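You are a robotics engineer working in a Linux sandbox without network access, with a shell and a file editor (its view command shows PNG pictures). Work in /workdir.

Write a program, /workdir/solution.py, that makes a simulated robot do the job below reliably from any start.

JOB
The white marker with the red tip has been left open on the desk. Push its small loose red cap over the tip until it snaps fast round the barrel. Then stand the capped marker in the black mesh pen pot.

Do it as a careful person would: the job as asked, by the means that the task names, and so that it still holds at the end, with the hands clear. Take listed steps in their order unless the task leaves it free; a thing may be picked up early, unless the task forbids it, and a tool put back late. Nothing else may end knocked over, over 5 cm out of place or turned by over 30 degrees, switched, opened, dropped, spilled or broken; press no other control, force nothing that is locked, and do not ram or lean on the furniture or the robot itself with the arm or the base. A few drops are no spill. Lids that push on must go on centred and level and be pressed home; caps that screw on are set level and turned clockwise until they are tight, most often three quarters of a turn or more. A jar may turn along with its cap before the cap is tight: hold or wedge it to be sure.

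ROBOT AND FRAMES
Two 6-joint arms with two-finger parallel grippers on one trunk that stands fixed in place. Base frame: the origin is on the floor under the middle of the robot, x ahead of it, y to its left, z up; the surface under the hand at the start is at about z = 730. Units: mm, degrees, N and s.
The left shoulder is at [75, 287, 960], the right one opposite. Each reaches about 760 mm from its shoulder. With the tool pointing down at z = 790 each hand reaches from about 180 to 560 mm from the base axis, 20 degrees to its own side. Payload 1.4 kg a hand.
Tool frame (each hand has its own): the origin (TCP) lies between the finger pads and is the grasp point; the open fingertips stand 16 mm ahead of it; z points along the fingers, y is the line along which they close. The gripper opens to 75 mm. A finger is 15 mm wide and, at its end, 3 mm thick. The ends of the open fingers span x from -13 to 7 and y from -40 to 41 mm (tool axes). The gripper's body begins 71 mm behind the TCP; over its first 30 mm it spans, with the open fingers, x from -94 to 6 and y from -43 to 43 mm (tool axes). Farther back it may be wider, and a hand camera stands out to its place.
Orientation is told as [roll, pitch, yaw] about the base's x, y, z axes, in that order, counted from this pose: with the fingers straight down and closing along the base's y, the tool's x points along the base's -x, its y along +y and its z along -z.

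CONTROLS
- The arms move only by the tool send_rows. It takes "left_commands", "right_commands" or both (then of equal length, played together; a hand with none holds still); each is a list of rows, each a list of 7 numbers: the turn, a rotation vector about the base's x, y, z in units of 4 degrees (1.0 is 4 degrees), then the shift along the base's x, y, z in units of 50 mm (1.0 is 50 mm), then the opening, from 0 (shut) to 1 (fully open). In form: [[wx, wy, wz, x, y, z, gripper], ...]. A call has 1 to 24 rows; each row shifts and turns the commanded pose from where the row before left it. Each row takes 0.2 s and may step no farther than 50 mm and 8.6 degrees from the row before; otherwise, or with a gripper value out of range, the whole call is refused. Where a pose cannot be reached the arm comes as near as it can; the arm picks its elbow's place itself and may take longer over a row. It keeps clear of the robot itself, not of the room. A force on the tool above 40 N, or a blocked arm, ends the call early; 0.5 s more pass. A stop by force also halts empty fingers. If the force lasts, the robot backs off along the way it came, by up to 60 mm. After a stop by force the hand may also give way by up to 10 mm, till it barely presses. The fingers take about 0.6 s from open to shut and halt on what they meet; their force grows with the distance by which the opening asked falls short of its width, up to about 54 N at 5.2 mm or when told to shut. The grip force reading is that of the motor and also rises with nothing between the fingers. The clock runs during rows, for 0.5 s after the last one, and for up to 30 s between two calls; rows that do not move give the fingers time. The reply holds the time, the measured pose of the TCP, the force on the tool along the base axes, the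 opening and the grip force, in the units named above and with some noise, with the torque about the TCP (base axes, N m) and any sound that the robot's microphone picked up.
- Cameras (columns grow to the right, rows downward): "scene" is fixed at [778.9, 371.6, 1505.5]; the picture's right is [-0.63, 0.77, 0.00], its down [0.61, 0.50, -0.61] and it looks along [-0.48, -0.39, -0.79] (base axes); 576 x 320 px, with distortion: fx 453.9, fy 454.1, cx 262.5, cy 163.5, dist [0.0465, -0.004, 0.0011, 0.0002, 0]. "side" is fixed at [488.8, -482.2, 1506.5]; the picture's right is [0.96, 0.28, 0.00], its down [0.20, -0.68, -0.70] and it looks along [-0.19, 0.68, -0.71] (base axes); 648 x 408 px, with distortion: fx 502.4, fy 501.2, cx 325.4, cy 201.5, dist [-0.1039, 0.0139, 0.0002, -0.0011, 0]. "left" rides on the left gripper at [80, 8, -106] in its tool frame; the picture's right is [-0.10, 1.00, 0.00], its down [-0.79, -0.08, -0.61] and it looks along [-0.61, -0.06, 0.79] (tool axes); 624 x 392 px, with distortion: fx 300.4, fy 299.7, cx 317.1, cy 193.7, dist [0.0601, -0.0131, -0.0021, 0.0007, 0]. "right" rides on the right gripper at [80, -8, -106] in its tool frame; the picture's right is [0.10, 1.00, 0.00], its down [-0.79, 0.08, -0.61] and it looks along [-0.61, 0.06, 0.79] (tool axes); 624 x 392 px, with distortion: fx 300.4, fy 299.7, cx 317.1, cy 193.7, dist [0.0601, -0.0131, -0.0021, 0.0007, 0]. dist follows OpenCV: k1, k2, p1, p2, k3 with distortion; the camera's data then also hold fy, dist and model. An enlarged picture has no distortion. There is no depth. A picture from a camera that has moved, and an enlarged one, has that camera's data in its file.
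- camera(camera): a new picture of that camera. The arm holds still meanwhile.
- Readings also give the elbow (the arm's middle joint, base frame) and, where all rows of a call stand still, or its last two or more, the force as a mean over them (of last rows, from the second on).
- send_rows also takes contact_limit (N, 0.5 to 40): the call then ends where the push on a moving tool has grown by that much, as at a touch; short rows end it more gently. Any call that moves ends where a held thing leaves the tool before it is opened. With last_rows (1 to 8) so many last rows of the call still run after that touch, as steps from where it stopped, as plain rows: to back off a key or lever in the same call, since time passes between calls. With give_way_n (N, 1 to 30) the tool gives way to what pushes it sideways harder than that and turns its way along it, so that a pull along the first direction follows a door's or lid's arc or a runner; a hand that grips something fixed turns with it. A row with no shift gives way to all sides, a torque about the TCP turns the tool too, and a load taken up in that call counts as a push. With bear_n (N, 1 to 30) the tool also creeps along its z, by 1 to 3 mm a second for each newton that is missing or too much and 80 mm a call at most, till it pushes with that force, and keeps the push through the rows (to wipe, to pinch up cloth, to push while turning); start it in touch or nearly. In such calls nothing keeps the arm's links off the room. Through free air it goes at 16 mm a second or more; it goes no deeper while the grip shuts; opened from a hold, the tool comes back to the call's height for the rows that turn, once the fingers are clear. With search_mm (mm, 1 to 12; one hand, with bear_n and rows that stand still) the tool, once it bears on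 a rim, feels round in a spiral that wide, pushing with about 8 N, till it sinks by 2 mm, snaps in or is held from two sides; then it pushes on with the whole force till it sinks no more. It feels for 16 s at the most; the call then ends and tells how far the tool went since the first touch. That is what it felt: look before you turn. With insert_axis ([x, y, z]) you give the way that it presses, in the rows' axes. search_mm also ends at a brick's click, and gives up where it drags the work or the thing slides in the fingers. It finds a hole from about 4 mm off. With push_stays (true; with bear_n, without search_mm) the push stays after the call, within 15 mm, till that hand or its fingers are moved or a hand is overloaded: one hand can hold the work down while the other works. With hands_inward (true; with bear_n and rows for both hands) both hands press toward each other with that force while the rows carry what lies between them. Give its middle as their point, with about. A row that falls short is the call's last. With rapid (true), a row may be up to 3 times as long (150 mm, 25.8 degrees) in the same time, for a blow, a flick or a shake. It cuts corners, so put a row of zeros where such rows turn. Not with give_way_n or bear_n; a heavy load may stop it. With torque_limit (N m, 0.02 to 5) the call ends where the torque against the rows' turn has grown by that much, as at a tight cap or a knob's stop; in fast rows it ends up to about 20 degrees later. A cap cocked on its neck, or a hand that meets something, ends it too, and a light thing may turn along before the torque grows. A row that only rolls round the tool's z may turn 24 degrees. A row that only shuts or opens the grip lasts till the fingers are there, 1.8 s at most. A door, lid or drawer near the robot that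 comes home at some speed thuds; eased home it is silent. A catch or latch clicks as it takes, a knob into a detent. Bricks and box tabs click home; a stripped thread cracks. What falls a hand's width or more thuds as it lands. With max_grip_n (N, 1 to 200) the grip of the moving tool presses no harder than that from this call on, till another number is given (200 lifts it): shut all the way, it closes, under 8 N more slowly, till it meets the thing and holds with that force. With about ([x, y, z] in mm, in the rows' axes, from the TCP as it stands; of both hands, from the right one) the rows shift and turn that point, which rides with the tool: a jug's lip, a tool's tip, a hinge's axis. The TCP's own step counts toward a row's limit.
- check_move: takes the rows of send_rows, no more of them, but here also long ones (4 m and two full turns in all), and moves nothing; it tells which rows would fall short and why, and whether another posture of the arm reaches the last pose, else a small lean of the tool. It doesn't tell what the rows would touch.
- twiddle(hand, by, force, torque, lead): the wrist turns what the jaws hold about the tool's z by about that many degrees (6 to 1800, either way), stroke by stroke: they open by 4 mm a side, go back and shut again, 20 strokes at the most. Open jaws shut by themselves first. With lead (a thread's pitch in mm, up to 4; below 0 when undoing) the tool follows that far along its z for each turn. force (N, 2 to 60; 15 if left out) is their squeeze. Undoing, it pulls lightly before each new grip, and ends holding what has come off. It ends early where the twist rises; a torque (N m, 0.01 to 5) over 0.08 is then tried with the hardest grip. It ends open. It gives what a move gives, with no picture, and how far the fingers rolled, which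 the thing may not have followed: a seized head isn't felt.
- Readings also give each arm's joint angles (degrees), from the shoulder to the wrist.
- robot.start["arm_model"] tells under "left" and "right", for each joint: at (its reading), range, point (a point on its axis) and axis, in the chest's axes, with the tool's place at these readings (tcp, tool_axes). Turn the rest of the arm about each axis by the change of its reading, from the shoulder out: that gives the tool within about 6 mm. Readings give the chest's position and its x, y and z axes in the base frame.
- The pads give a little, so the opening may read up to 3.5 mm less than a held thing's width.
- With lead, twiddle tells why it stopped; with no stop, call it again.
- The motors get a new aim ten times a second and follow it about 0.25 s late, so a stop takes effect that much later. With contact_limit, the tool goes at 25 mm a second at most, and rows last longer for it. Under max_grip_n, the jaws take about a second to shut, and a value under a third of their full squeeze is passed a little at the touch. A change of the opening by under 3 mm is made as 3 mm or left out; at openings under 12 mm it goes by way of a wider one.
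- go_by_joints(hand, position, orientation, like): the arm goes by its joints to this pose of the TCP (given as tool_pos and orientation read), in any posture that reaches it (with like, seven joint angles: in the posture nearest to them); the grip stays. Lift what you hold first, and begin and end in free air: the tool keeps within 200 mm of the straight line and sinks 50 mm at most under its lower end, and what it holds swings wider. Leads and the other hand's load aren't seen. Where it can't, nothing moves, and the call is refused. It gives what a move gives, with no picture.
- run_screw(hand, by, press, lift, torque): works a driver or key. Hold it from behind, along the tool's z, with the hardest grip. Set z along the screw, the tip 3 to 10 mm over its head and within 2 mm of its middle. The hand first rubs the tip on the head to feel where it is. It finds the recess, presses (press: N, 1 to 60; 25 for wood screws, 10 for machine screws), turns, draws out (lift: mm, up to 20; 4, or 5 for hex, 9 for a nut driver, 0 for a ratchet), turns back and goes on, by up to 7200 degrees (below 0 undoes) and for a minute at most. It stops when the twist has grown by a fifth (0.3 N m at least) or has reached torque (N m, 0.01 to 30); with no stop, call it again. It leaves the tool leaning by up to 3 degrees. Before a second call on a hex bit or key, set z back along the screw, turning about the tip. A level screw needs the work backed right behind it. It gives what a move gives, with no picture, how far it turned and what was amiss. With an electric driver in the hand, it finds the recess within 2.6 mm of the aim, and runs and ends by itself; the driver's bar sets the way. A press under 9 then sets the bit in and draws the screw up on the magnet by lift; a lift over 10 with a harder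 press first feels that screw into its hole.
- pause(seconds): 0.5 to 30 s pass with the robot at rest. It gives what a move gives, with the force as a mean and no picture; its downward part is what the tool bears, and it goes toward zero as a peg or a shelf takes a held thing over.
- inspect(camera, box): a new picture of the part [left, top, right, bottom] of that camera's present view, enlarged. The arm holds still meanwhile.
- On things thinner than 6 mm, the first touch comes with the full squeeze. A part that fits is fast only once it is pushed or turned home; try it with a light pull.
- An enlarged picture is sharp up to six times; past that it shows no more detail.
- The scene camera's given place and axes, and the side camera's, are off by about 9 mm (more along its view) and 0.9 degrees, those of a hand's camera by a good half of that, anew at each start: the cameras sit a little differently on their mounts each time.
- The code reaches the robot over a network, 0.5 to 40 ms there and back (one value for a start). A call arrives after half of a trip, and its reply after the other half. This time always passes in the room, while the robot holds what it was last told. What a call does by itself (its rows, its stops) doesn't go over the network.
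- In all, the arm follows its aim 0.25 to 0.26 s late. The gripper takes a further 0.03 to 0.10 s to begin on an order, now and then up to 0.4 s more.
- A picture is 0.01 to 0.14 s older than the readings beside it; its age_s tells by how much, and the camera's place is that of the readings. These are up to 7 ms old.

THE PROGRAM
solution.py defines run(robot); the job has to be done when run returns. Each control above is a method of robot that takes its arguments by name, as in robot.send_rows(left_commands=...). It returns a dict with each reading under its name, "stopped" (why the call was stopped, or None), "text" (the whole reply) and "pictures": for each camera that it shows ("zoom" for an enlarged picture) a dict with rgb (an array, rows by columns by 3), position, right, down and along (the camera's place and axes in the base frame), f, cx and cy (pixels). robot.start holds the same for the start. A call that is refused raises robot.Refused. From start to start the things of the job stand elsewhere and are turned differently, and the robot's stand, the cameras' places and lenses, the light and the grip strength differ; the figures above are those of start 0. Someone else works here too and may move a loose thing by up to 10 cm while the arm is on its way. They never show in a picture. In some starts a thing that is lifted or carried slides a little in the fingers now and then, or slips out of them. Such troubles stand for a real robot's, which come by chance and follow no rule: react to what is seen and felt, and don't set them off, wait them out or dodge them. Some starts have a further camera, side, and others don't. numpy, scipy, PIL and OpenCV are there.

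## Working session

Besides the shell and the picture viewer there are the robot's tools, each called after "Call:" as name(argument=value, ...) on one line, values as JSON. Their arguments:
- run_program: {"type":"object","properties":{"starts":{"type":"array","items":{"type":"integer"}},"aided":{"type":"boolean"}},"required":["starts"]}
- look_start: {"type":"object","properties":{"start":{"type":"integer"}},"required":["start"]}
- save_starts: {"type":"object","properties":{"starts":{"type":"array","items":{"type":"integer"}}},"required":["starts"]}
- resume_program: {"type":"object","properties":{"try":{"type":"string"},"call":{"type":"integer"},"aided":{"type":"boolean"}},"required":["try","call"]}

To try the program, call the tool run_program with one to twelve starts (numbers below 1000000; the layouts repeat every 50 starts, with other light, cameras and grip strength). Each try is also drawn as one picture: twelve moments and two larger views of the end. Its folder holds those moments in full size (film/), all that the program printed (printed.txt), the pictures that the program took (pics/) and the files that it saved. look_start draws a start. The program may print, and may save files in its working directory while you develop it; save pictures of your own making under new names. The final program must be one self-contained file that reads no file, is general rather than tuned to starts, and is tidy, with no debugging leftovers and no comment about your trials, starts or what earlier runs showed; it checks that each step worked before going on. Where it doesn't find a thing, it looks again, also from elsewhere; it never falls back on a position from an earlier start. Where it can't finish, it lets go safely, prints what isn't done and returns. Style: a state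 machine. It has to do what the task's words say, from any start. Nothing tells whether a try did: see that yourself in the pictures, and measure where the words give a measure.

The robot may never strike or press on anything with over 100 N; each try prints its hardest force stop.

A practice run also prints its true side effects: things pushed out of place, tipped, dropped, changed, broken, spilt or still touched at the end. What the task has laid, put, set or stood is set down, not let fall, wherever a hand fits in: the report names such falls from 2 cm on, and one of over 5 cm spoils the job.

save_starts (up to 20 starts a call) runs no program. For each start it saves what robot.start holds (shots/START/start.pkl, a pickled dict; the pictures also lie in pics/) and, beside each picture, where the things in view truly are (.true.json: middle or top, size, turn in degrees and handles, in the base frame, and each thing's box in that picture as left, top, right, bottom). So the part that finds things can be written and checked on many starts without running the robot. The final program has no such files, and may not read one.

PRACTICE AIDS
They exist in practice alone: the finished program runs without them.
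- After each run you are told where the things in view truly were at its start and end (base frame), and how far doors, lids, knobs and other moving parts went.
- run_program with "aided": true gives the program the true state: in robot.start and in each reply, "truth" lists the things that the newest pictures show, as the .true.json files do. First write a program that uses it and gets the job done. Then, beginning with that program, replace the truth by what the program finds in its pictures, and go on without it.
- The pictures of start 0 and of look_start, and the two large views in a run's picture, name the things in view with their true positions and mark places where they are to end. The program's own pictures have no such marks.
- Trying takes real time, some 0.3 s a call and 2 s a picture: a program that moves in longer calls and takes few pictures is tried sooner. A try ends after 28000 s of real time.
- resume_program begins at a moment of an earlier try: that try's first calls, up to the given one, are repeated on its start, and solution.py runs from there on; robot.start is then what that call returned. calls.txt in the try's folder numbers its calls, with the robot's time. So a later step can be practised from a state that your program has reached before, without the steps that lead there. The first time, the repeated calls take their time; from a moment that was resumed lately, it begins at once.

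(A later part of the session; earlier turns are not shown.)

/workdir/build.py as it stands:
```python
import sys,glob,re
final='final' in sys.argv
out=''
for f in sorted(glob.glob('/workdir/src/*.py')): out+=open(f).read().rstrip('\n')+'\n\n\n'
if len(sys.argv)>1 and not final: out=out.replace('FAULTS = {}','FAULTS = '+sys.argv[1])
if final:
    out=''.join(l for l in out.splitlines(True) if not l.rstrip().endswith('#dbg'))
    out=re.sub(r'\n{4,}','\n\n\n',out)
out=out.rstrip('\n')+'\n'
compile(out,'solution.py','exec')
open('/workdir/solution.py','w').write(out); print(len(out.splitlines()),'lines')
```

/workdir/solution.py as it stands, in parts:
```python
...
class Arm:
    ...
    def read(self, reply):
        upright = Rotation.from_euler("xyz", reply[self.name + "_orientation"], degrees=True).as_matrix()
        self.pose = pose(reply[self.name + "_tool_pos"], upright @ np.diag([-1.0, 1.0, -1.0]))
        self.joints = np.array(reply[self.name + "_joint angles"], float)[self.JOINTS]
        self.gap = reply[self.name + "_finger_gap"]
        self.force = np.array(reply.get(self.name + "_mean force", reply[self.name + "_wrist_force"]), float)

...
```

Call:
run_program(starts=[147,148,149,150,151,152])

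```text
start 147: the program ran to its end; ended at 328 s after 256 calls; force stops 0; side effects: none; picture: runs/040_start147/film.png
truly, at the start (base frame, mm): marker middle [367.0, 79.0, 739.0], turned -90.0 degrees; pen pot middle [626.0, 210.0, 779.0], turned 106.0 degrees; marker cap middle [450.0, -82.0, 750.0], turned -90.0 degrees; ink pad lid middle [360.0, 340.0, 742.0], turned to -0.0 degrees (shut 0.0, open 170.0); ink pad middle [364.0, 340.0, 735.0], turned -90.0 degrees; dial middle [550.0, -20.0, 778.0], turned to 0.0 degrees (shut 0.0, open 355.0); headphones middle [400.0, -320.0, 767.0], turned -70.0 degrees; kitchen timer middle [550.0, -20.0, 747.0], turned -90.0 degrees; pencil middle [580.0, -200.0, 734.0], turned -80.0 degrees
truly, at the end (base frame, mm): marker middle [632.0, 209.0, 797.0], turned 77.0 degrees; pen pot middle [626.0, 210.0, 779.0], turned 106.0 degrees; dial middle [550.0, -20.0, 778.0], turned to 0.0 degrees (shut 0.0, open 355.0); marker cap middle [633.0, 208.0, 849.0], turned -52.0 degrees; kitchen timer middle [550.0, -20.0, 747.0], turned -90.0 degrees; pencil middle [580.0, -200.0, 734.0], turned -80.0 degrees; eraser middle [560.0, -280.0, 736.0], turned -65.0 degrees; headphones middle [400.0, -320.0, 767.0], turned -70.0 degrees; hole punch lever middle [780.0, -141.0, 788.0], turned to -0.0 degrees (shut 0.0, open 16.0); ink pad lid middle [360.0, 340.0, 742.0], turned to -0.0 degrees (shut 0.0, open 170.0); ink pad middle [364.0, 340.0, 735.0], turned -90.0 degrees; stapler arm middle [761.0, 40.0, 771.0], turned to -0.0 degrees (shut 0.0, open 9.0); calculator middle [670.0, -350.0, 740.0], turned -98.0 degrees; hole punch middle [790.0, -140.0, 749.0], turned -85.0 degrees; stapler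 middle [760.0, 40.0, 746.0], turned -10.0 degrees; rubber stamp middle [750.0, 280.0, 769.0], turned 0.0 degrees
truly, parts that move: ink pad lid turns from 0 (shut) to 170 (open) degrees: -0 at the start, -0 to -0 on the way, -0 at the end; dial turns from 0 (shut) to 355 (open) degrees: 0 at the start, 0 to 0 on the way, 0 at the end; hole punch lever turns from 0 (shut) to 16 (open) degrees: -0 at the start, -0 to -0 on the way, -0 at the end; stapler arm turns from 0 (shut) to 9 (open) degrees: -0 at the start, -0 to -0 on the way, -0 at the end
Done: the capped marker stands in the pot.

start 148: the program ran to its end; ended at 300 s after 253 calls; force stops 0; side effects: none; picture: runs/040_start148/film.png
truly, at the start (base frame, mm): marker middle [316.0, -21.0, 739.0], turned -90.0 degrees; pen pot middle [660.0, 88.0, 779.0], turned 72.0 degrees; marker cap middle [400.0, -182.0, 750.0], turned -90.0 degrees; ink pad lid middle [310.0, 240.0, 742.0], turned to -0.0 degrees (shut 0.0, open 170.0); ink pad middle [314.0, 240.0, 735.0], turned -90.0 degrees; dial middle [500.0, -120.0, 778.0], turned to 0.0 degrees (shut 0.0, open 355.0); kitchen timer middle [500.0, -120.0, 747.0], turned -90.0 degrees; headphones middle [350.0, -420.0, 767.0], turned -70.0 degrees; pencil middle [530.0, -300.0, 734.0], turned -80.0 degrees; eraser middle [510.0, -380.0, 736.0], turned -65.0 degrees
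truly, at the end (base frame, mm): marker middle [662.0, 88.0, 797.0], turned -103.0 degrees; pen pot middle [660.0, 88.0, 779.0], turned 72.0 degrees; dial middle [500.0, -120.0, 778.0], turned to 0.0 degrees (shut 0.0, open 355.0); marker cap middle [663.0, 88.0, 849.0], turned 25.0 degrees; kitchen timer middle [500.0, -120.0, 747.0], turned -90.0 degrees; pencil middle [530.0, -300.0, 734.0], turned -80.0 degrees; hole punch lever middle [730.0, -241.0, 788.0], turned to -0.0 degrees (shut 0.0, open 16.0); stapler arm middle [711.0, -60.0, 771.0], turned to -0.0 degrees (shut 0.0, open 9.0); eraser middle [510.0, -380.0, 736.0], turned -65.0 degrees; hole punch middle [740.0, -240.0, 749.0], turned -85.0 degrees; stapler middle [710.0, -60.0, 746.0], turned -10.0 degrees; rubber stamp middle [700.0, 180.0, 769.0], turned 0.0 degrees; ink pad lid middle [310.0, 240.0, 742.0], turned to -0.0 degrees (shut 0.0, open 170.0); ink pad middle [314.0, 240.0, 735.0], turned -90.0 degrees; calculator middle [620.0, -450.0, 740.0], turned -98.0 degrees; headphones middle [350.0, -420.0, 767.0], turned -70.0 degrees
truly, parts that move: ink pad lid turns from 0 (shut) to 170 (open) degrees: -0 at the start, -0 to -0 on the way, -0 at the end; dial turns from 0 (shut) to 355 (open) degrees: 0 at the start, 0 to 0 on the way, 0 at the end; hole punch lever turns from 0 (shut) to 16 (open) degrees: -0 at the start, -0 to -0 on the way, -0 at the end; stapler arm turns from 0 (shut) to 9 (open) degrees: -0 at the start, -0 to -0 on the way, -0 at the end
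Done: the capped marker stands in the pot.

start 149: the program ran to its end; ended at 368 s after 288 calls; force stops 0; side effects: none; picture: runs/040_start149/film.png
truly, at the start (base frame, mm): marker middle [417.0, 29.0, 739.0], turned -90.0 degrees; pen pot middle [521.0, 162.0, 779.0], turned -127.0 degrees; marker cap middle [500.0, -132.0, 750.0], turned -90.0 degrees; headphones middle [450.0, -370.0, 767.0], turned -70.0 degrees; ink pad lid middle [410.0, 290.0, 742.0], turned to -0.0 degrees (shut 0.0, open 170.0); ink pad middle [414.0, 290.0, 735.0], turned -90.0 degrees; dial middle [600.0, -70.0, 778.0], turned to 0.0 degrees (shut 0.0, open 355.0); kitchen timer middle [600.0, -70.0, 747.0], turned -90.0 degrees; pencil middle [630.0, -250.0, 734.0], turned -80.0 degrees
truly, at the end (base frame, mm): marker middle [530.0, 161.0, 797.0], turned 146.0 degrees; pen pot middle [521.0, 162.0, 779.0], turned -127.0 degrees; marker cap middle [530.0, 160.0, 849.0], turned -56.0 degrees; ink pad lid middle [410.0, 290.0, 742.0], turned to -0.0 degrees (shut 0.0, open 170.0); ink pad middle [414.0, 290.0, 735.0], turned -90.0 degrees; dial middle [600.0, -70.0, 778.0], turned to 0.0 degrees (shut 0.0, open 355.0); kitchen timer middle [600.0, -70.0, 747.0], turned -90.0 degrees; headphones middle [450.0, -370.0, 767.0], turned -70.0 degrees
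truly, parts that move: ink pad lid turns from 0 (shut) to 170 (open) degrees: -0 at the start, -0 to -0 on the way, -0 at the end; dial turns from 0 (shut) to 355 (open) degrees: 0 at the start, 0 to 0 on the way, 0 at the end; hole punch lever turns from 0 (shut) to 16 (open) degrees: -0 at the start, -0 to -0 on the way, -0 at the end; stapler arm turns from 0 (shut) to 9 (open) degrees: -0 at the start, -0 to -0 on the way, -0 at the end
Done: the capped marker stands in the pot.

start 150: the program ran to its end; ended at 335 s after 269 calls; force stops 0; side effects: none; picture: runs/040_start150/film.png
truly, at the start (base frame, mm): marker middle [317.0, 29.0, 739.0], turned -90.0 degrees; pen pot middle [565.0, 198.0, 779.0], turned -112.0 degrees; marker cap middle [400.0, -132.0, 750.0], turned -90.0 degrees; dial middle [500.0, -70.0, 778.0], turned to 0.0 degrees (shut 0.0, open 355.0); ink pad lid middle [310.0, 290.0, 742.0], turned to -0.0 degrees (shut 0.0, open 170.0); ink pad middle [314.0, 290.0, 735.0], turned -90.0 degrees; kitchen timer middle [500.0, -70.0, 747.0], turned -90.0 degrees; headphones middle [350.0, -370.0, 767.0], turned -70.0 degrees; pencil middle [530.0, -250.0, 734.0], turned -80.0 degrees; eraser middle [510.0, -330.0, 736.0], turned -65.0 degrees
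truly, at the end (base frame, mm): marker middle [570.0, 197.0, 797.0], turned 81.0 degrees; pen pot middle [565.0, 198.0, 779.0], turned -112.0 degrees; dial middle [500.0, -70.0, 778.0], turned to 0.0 degrees (shut 0.0, open 355.0); kitchen timer middle [500.0, -70.0, 747.0], turned -90.0 degrees; marker cap middle [571.0, 195.0, 849.0], turned -56.0 degrees; ink pad lid middle [310.0, 290.0, 742.0], turned to -0.0 degrees (shut 0.0, open 170.0); pencil middle [530.0, -250.0, 734.0], turned -80.0 degrees; ink pad middle [314.0, 290.0, 735.0], turned -90.0 degrees; stapler arm middle [711.0, -10.0, 771.0], turned to -0.0 degrees (shut 0.0, open 9.0); hole punch lever middle [730.0, -191.0, 788.0], turned to -0.0 degrees (shut 0.0, open 16.0); eraser middle [510.0, -330.0, 736.0], turned -65.0 degrees; stapler middle [710.0, -10.0, 746.0], turned -10.0 degrees; hole punch middle [740.0, -190.0, 749.0], turned -85.0 degrees; headphones middle [350.0, -370.0, 767.0], turned -70.0 degrees; rubber stamp middle [700.0, 230.0, 769.0], turned 0.0 degrees; calculator middle [620.0, -400.0, 740.0], turned -98.0 degrees
truly, parts that move: dial turns from 0 (shut) to 355 (open) degrees: 0 at the start, 0 to 0 on the way, 0 at the end; ink pad lid turns from 0 (shut) to 170 (open) degrees: -0 at the start, -0 to -0 on the way, -0 at the end; hole punch lever turns from 0 (shut) to 16 (open) degrees: -0 at the start, -0 to -0 on the way, -0 at the end; stapler arm turns from 0 (shut) to 9 (open) degrees: -0 at the start, -0 to -0 on the way, -0 at the end
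Done: the capped marker stands in the pot.

start 151: the program ran to its end; ended at 275 s after 214 calls; force stops 0; side effects: none; picture: runs/040_start151/film.png
truly, at the start (base frame, mm): marker middle [316.0, -21.0, 739.0], turned -90.0 degrees; pen pot middle [478.0, 136.0, 779.0], turned 18.0 degrees; marker cap middle [400.0, -182.0, 750.0], turned -90.0 degrees; dial middle [500.0, -120.0, 778.0], turned to 0.0 degrees (shut 0.0, open 355.0); ink pad lid middle [310.0, 240.0, 742.0], turned to -0.0 degrees (shut 0.0, open 170.0); ink pad middle [314.0, 240.0, 735.0], turned -90.0 degrees; kitchen timer middle [500.0, -120.0, 747.0], turned -90.0 degrees; headphones middle [350.0, -420.0, 767.0], turned -70.0 degrees; pencil middle [530.0, -300.0, 734.0], turned -80.0 degrees; eraser middle [510.0, -380.0, 736.0], turned -65.0 degrees
truly, at the end (base frame, mm): marker middle [483.0, 133.0, 797.0], turned 80.0 degrees; pen pot middle [478.0, 136.0, 779.0], turned 18.0 degrees; marker cap middle [484.0, 131.0, 849.0], turned -67.0 degrees; ink pad lid middle [310.0, 240.0, 742.0], turned to -0.0 degrees (shut 0.0, open 170.0); ink pad middle [314.0, 240.0, 735.0], turned -90.0 degrees; dial middle [500.0, -120.0, 778.0], turned to 0.0 degrees (shut 0.0, open 355.0); kitchen timer middle [500.0, -120.0, 747.0], turned -90.0 degrees; pencil middle [530.0, -300.0, 734.0], turned -80.0 degrees; headphones middle [350.0, -420.0, 767.0], turned -70.0 degrees; eraser middle [510.0, -380.0, 736.0], turned -65.0 degrees; hole punch lever middle [730.0, -241.0, 788.0], turned to -0.0 degrees (shut 0.0, open 16.0); desk bell middle [290.0, 460.0, 761.0], turned -90.0 degrees; stapler arm middle [711.0, -60.0, 771.0], turned to -0.0 degrees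 (shut 0.0, open 9.0); calculator middle [620.0, -450.0, 740.0], turned -98.0 degrees; rubber stamp middle [700.0, 180.0, 769.0], turned 0.0 degrees; hole punch middle [740.0, -240.0, 749.0], turned -85.0 degrees
truly, parts that move: dial turns from 0 (shut) to 355 (open) degrees: 0 at the start, 0 to 0 on the way, 0 at the end; ink pad lid turns from 0 (shut) to 170 (open) degrees: -0 at the start, -0 to -0 on the way, -0 at the end; hole punch lever turns from 0 (shut) to 16 (open) degrees: -0 at the start, -0 to -0 on the way, -0 at the end; stapler arm turns from 0 (shut) to 9 (open) degrees: -0 at the start, -0 to -0 on the way, -0 at the end
Done: the capped marker stands in the pot.

start 152: the program ran to its end; ended at 284 s after 235 calls; force stops 0; side effects: none; picture: runs/040_start152/film.png
truly, at the start (base frame, mm): marker middle [417.0, 29.0, 739.0], turned -90.0 degrees; pen pot middle [630.0, 76.0, 779.0], turned 121.0 degrees; ink pad lid middle [410.0, 290.0, 742.0], turned to -0.0 degrees (shut 0.0, open 170.0); ink pad middle [414.0, 290.0, 735.0], turned -90.0 degrees; marker cap middle [500.0, -132.0, 750.0], turned -90.0 degrees; headphones middle [450.0, -370.0, 767.0], turned -70.0 degrees; dial middle [600.0, -70.0, 778.0], turned to 0.0 degrees (shut 0.0, open 355.0); kitchen timer middle [600.0, -70.0, 747.0], turned -90.0 degrees
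truly, at the end (base frame, mm): marker middle [635.0, 75.0, 797.0], turned 139.0 degrees; pen pot middle [629.0, 76.0, 779.0], turned 121.0 degrees; marker cap middle [634.0, 74.0, 849.0], turned -160.0 degrees; dial middle [600.0, -70.0, 778.0], turned to 0.0 degrees (shut 0.0, open 355.0); kitchen timer middle [600.0, -70.0, 747.0], turned -90.0 degrees; ink pad lid middle [410.0, 290.0, 742.0], turned to -0.0 degrees (shut 0.0, open 170.0); ink pad middle [414.0, 290.0, 735.0], turned -90.0 degrees; headphones middle [450.0, -370.0, 767.0], turned -70.0 degrees; pencil middle [630.0, -250.0, 734.0], turned -80.0 degrees; stapler arm middle [811.0, -10.0, 771.0], turned to -0.0 degrees (shut 0.0, open 9.0)
truly, parts that move: ink pad lid turns from 0 (shut) to 170 (open) degrees: -0 at the start, -0 to -0 on the way, -0 at the end; dial turns from 0 (shut) to 355 (open) degrees: 0 at the start, 0 to 0 on the way, 0 at the end; hole punch lever turns from 0 (shut) to 16 (open) degrees: -0 at the start, -0 to -0 on the way, -0 at the end; stapler arm turns from 0 (shut) to 9 (open) degrees: -0 at the start, -0 to -0 on the way, -0 at the end
Done: the capped marker stands in the pot.
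```

```bash
cd /workdir && python3 tools/rep.py 6 | cut -c1-200; grep -h -E "^(==|grip|laid|held|recognise.*1\. *\]$)" runs/040_start149/log.txt | cut -c1-170 | head -70
```

```text
040_start147 | Done | sight [0.71, 0.72] joint [0.82, 0.79] snap 10.0 pot 0.86 0.77 0.87 0.85 0.73 0.82  over ri0.96/5 sc0.94/5 si0.87/-5 | left 0.98 [ 12.   0. 115.] 6
     take_marker FAULT stand
     take_marker SETBACK stood
     take_capped FAULT stand
     take_capped SETBACK stood
     turn_round SHORT 23 [ -2.   2. -22.] [ 42.7  30.1 102.3  35.7 126.6  67.6]
040_start148 | Done | sight [0.0, 0.83] joint [0.87, 0.88] snap 13.0 pot 0.81 0.58 0.89 0.76 0.86 0.83  over ri1.0/-5 sc1.0/0 si0.82/11 ri1.0/-2 sc1.0/0 si0.72/1 | left 0.88 [ 10.   0. 114.] 5
     take_marker FAULT stand
     take_marker TEXT ["left hand out of reach, approached as far as the arm can: row 4 (row 4: the arm would meet the robot's body; short by 7.0 mm and 0.0 degrees)"]
     take_marker SHORT 25 [-1. -6. 24.] [  71.2   27.   120.3   19.8  118.3 -114.7]
     take_marker TEXT ["left hand out of reach, approached as far as the arm can: row 1 (row 1: the arm would meet the robot's body; short by 4.0 mm and 0.0 degrees)"]
     take_marker SHORT 62 [-0. -5. 62.] [  71.2   27.   120.3   19.8  118.3 -114.7]
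     take_marker SETBACK the left arm fell short of its aim
     take_marker SETBACK the marker is no longer where it was seen
     take_capped FAULT stand
     take_capped SETBACK stood
     turn_round SHORT 23 [ -8.  13. -18.] [ 57.3  42.   81.   51.5 127.9  79.8]
040_start149 | Done | sight [0.64, 0.84] joint [0.94, 0.93] snap 13.0 pot 0.92 0.94 0.86 0.92 0.81 0.81  over ri1.0/0 sc0.92/-1 si0.99/3 | left 0.96 [ 15.   0. 115.] 1
     take_marker FAULT stand
     take_marker SHORT 29 [ -6.   5. -28.] [ 56.1  47.5  90.8  36.8 149.2 -97.5]
     take_marker SETBACK stood
     take_capped FAULT stand
     take_capped SETBACK stood
040_start150 | Done | sight [0.85, 0.86] joint [0.81, 0.92] snap 13.0 pot 0.83 0.89 0.81 0.81 0.84 0.8  over ri0.92/-1 sc0.74/1 si0.85/5 | left 0.94 [  7.  -1. 118.] 4
     take_marker FAULT stand
     take_marker TEXT ["left hand out of reach, approached as far as the arm can: row 2 (row 2: the arm would meet the robot's body; short by 14.0 mm and 0.0 degrees)"]
     take_marker SHORT 35 [-1. -3. 35.] [  66.4   23.7  127.6   19.5  110.5 -115.6]
     take_marker TEXT ["left hand out of reach, approached as far as the arm can: row 1 (row 1: the arm would meet the robot's body; short by 9.0 mm and 0.0 degrees)"]
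     take_marker SHORT 35 [-1. -3. 35.] [  66.4   23.7  127.6   19.5  110.5 -115.6]
     take_marker MISSES [35.0, 35.0] [  66.4   23.7  127.6   19.5  110.5 -115.6] [0.3 0.1 2.1]
     take_marker SETBACK something holds the left hand up
     take_marker held marker 0.95 0.62 moved [ -3.1   0.3 -10.5] 30.2 in tool [13.9  0.3  5.6] [ 0.86  0.   -0.5 ]
     take_marker SETBACK the marker slid in the fingers
     take_capped FAULT stand
     take_capped SHORT 29 [ -6.  11. -26.] [ 60.8  34.4  97.8  49.7 114.8 -88.6]
     take_capped TEXT ["left hand out of reach, approached as far as the arm can: row 1 (row 1: the arm can't take that pose from this posture; short by 0.0 mm and 4.0 degrees)"]
     take_capped SHORT 30 [-12.  13. -24.] [ 45.3   3.  143.7 -21.9  93.8   3.7]
     take_capped SETBACK stood
     turn_round SHORT 24 [  3.  -3. -24.] [ 53.3  34.3  95.7  46.2 128.3  80.9]
040_start151 | Done | sight [0.69, 0.8] joint [0.89, 0.85] snap 13.0 pot 0.87 0.89 0.85 0.62 0.35 0.82  over ri1.0/1 sc0.82/10 ri0.99/-2 sc0.75/0 | left 0.96 [ 10.  -4. 116.] 1
     take_marker FAULT stand
     take_marker TEXT ["left hand out of reach, approached as far as the arm can: row 3 (row 3: the arm would meet the robot's body; short by 8.0 mm and 0.0 degrees)"]
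     take_marker SHORT 30 [-0. -1. 30.] [  72.4   26.1  119.7   21.3  120.5 -113.3]
     take_marker TEXT ["left hand out of reach, approached as far as the arm can: row 1 (row 1: the arm would meet the robot's body; short by 4.0 mm and 0.0 degrees)"]
     take_marker SHORT 67 [ 0. -2. 67.] [  72.4   26.2  119.7   21.3  120.5 -113.4]
     take_marker SETBACK the left arm fell short of its aim
     take_capped FAULT stand
     take_capped held capped marker 1.0 0.21 moved [ 3.   0.1 -1.4] 9.0 in tool [-10.2   0.2   6.3] [-0.76 -0.   -0.65]
     take_capped SETBACK stood
     turn_round SHORT 24 [  2.  -1. -24.] [ 57.2  43.9  79.1  56.6 128.4  86.3]
040_start152 | Done | sight [0.0, 0.85] joint [0.9, 0.97, 0.97] snap 13.0 pot 0.83 0.86 0.9 0.76 0.87 0.84  over ri0.92/9 sc0.91/-10 si0.78/0 ri0.88/-2 sc0.94/-2 si0.85/-1 | left 0.92 [ 13.  -2. 115.]
     take_marker FAULT stand
     take_marker SETBACK the marker is no longer where it was seen
     take_capped FAULT stand
     take_capped SHORT 22 [  2.   1. -22.] [ 48.5  47.   78.3  52.2 118.2 -96.5]
     take_capped SETBACK stood
     turn_round SHORT 31 [ -9.  13. -27.] [ 42.5  46.3  75.6  49.4 127.1  73.6]
== survey 0.0
recognise cap [ 499. -130.  744.] ['1.00/0.00', '0.51/0.00', '0.49/0.00', '0.29/0.00'] [ 0.01 -0.    1.  ]
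== choose 0.0
== take_cap 0.0
grip 1.0 (array([-0.01, -1.  ,  0.  ]), 20)
held cap 0.78 0.0 moved [ 0.2 -0.3  0.1] 0.3 in tool [10.  -0.3 29.5] [-0.34  0.   -0.94]
== choose 30.9
== take_marker 30.9
held marker 0.95 0.69 moved [ 0.6  0.2 -1.1] 0.5 in tool [9.1 0.1 4.6] [ 0.85  0.   -0.52]
== recover 67.9
== choose 70.2
== take_marker 70.2
recognise marker [476. 130. 744.] ['0.98/0.61', '0.67/0.66', '0.22/0.30', '0.39/0.07'] [ 0.   -0.01  1.  ]
grip -1.0 None
== choose 93.2
== turn_round 93.2
held marker 0.91 0.08 moved [ 0.   0.2 -0. ] 0.4 in tool [-13.5   0.2  -9. ] [-0.79  0.01 -0.61]
laid [443.  28. 752.] [-0.86 -0.5  -0.02] 0 [ 2.6 -1.   5.9] [-1.8  1.1  1.6]
== choose 111.0
== take_marker 111.0
grip 0.9 (array([-0.86, -0.5 , -0.02]), 10)
held marker 0.92 0.46 moved [ 0.7  0.2 -0.3] 0.4 in tool [14.7  0.2  6.5] [ 0.99  0.01 -0.17]
== choose 132.5
== line_up 132.5
held marker 0.9 0.54 moved [-0.  -0.1  0. ] 0.3 in tool [14.7  0.1  6.5] [ 0.99  0.01 -0.17]
held cap 1.0 0.0 moved [-0.1  0.2  0.4] 0.2 in tool [ 9.9  0.  29.9] [-0.35 -0.   -0.94]
== slide_on 153.7
== press_home 163.1
== let_go_cap 172.7
== choose 175.3
== turn_round 175.3
held capped marker 0.92 0.17 moved [-0.4 -0.2  1.4] 1.0 in tool [14.4 -0.1  7.5] [ 0.99 -0.   -0.16]
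laid [440.  30. 739.] [-0.87 -0.5  -0.  ] 0 [-0.3  0.5 -1.3] [ 1.9 -0.6  4.3]
== choose 192.1
== take_capped 192.1
held capped marker 1.0 0.08 moved [2.8 0.2 1.3] 1.1 in tool [-9.2 -0.   7.2] [-0.86  0.01 -0.52]
== recover 243.4
== choose 246.2
== take_capped 246.2
recognise capped marker [368.  68. 744.] ['0.97/0.60', '0.35/0.07', '0.28/0.04', '0.41/0.71'] [-0.03  0.01  1.  ]
grip -1.0 None
== choose 271.6
== turn_round 271.6
held capped marker 0.91 0.33 moved [-0.4 -0.1 -1.5] 0.5 in tool [ 12.7  -0.2 -11.2] [ 0.78 -0.   -0.62]
laid [465.  29. 751.] [-0.82 -0.57  0.01] 1 [-0.4  0.   5.3] [-2.7  2.4  4.5]
== choose 291.8
== take_capped 291.8
grip 1.0 (array([ 0.82,  0.57, -0.  ]), -20)
== choose 323.1
== carry_to_pot 323.1
held capped marker 1.0 0.49 moved [ 0.2 -0.2 -2.2] 0.7 in tool [22.6 -0.3 16.4] [-0.94  0.01 -0.34]
held capped marker 0.99 0.0 moved [ 0.2  0.1 -0.3] 0.6 in tool [22.8 -0.3 15.9] [-0.95  0.01 -0.33]
== lower 345.5
== check_pot 361.8
```

View /workdir/runs/040_start149/film.png

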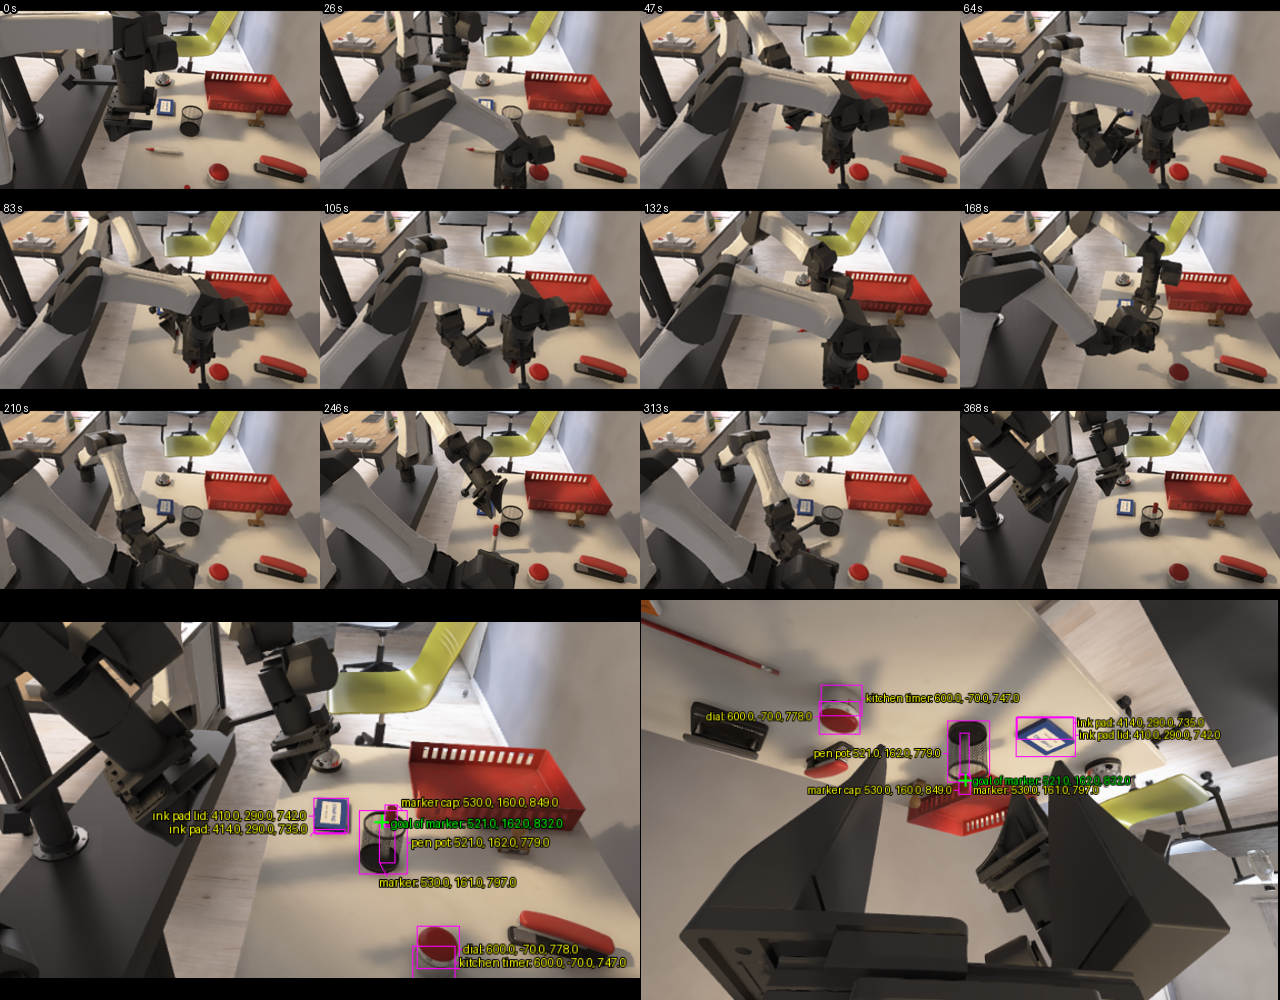

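```bash
cd /workdir && cp -r src src_040 && python3 build.py final && awk 'length>120{print FILENAME":"FNR": "length}' solution.py; grep -n -E "dbg|note\(|show\(|truth|pickle|time\.|open\(" solution.py; cat > tools/lint.py <<'E'
import ast,sys,collections,re
src=open('/workdir/solution.py').read(); t=ast.parse(src)
names=collections.Counter()
for n in ast.walk(t):
    if isinstance(n,ast.Name) and isinstance(n.ctx,ast.Load): names[n.id]+=1
    if isinstance(n,ast.Attribute) and isinstance(n.ctx,ast.Load): names[n.attr]+=1
for n in ast.walk(t):
    if isinstance(n,(ast.FunctionDef,ast.ClassDef)) and not names[n.name] and not n.name.startswith('__'): print('unused def',n.name)
    if isinstance(n,ast.Name) and isinstance(n.ctx,ast.Store) and not names[n.id] and n.id!='_': print('unused name',n.id,n.lineno)
    if isinstance(n,ast.Attribute) and isinstance(n.ctx,ast.Store) and not names[n.attr]: print('unused attr',n.attr,n.lineno)
    if isinstance(n,(ast.Import,ast.ImportFrom)):
        for a in n.names:
            if not names[(a.asname or a.name)]: print('unused import',a.name)
for f in ast.walk(t):
    if isinstance(f,ast.FunctionDef):
        loads={n.id for n in ast.walk(f) if isinstance(n,ast.Name) and isinstance(n.ctx,ast.Load)}
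        for n in ast.walk(f):
            if isinstance(n,ast.Name) and isinstance(n.ctx,ast.Store) and n.id not in loads and n.id!='_': print('unused local',f.name,n.id,n.lineno)
        for a in f.args.args:
            if a.arg not in loads and a.arg!='self': print('unused arg',f.name,a.arg)
        if f.end_lineno-f.lineno>32: print('long',f.name,f.end_lineno-f.lineno)
E
python3 tools/lint.py
```

```text
1667 lines
long outline 36
long carry_to_pot 34
```

```bash
cd /workdir && python3 build.py
```

```text
1760 lines
```

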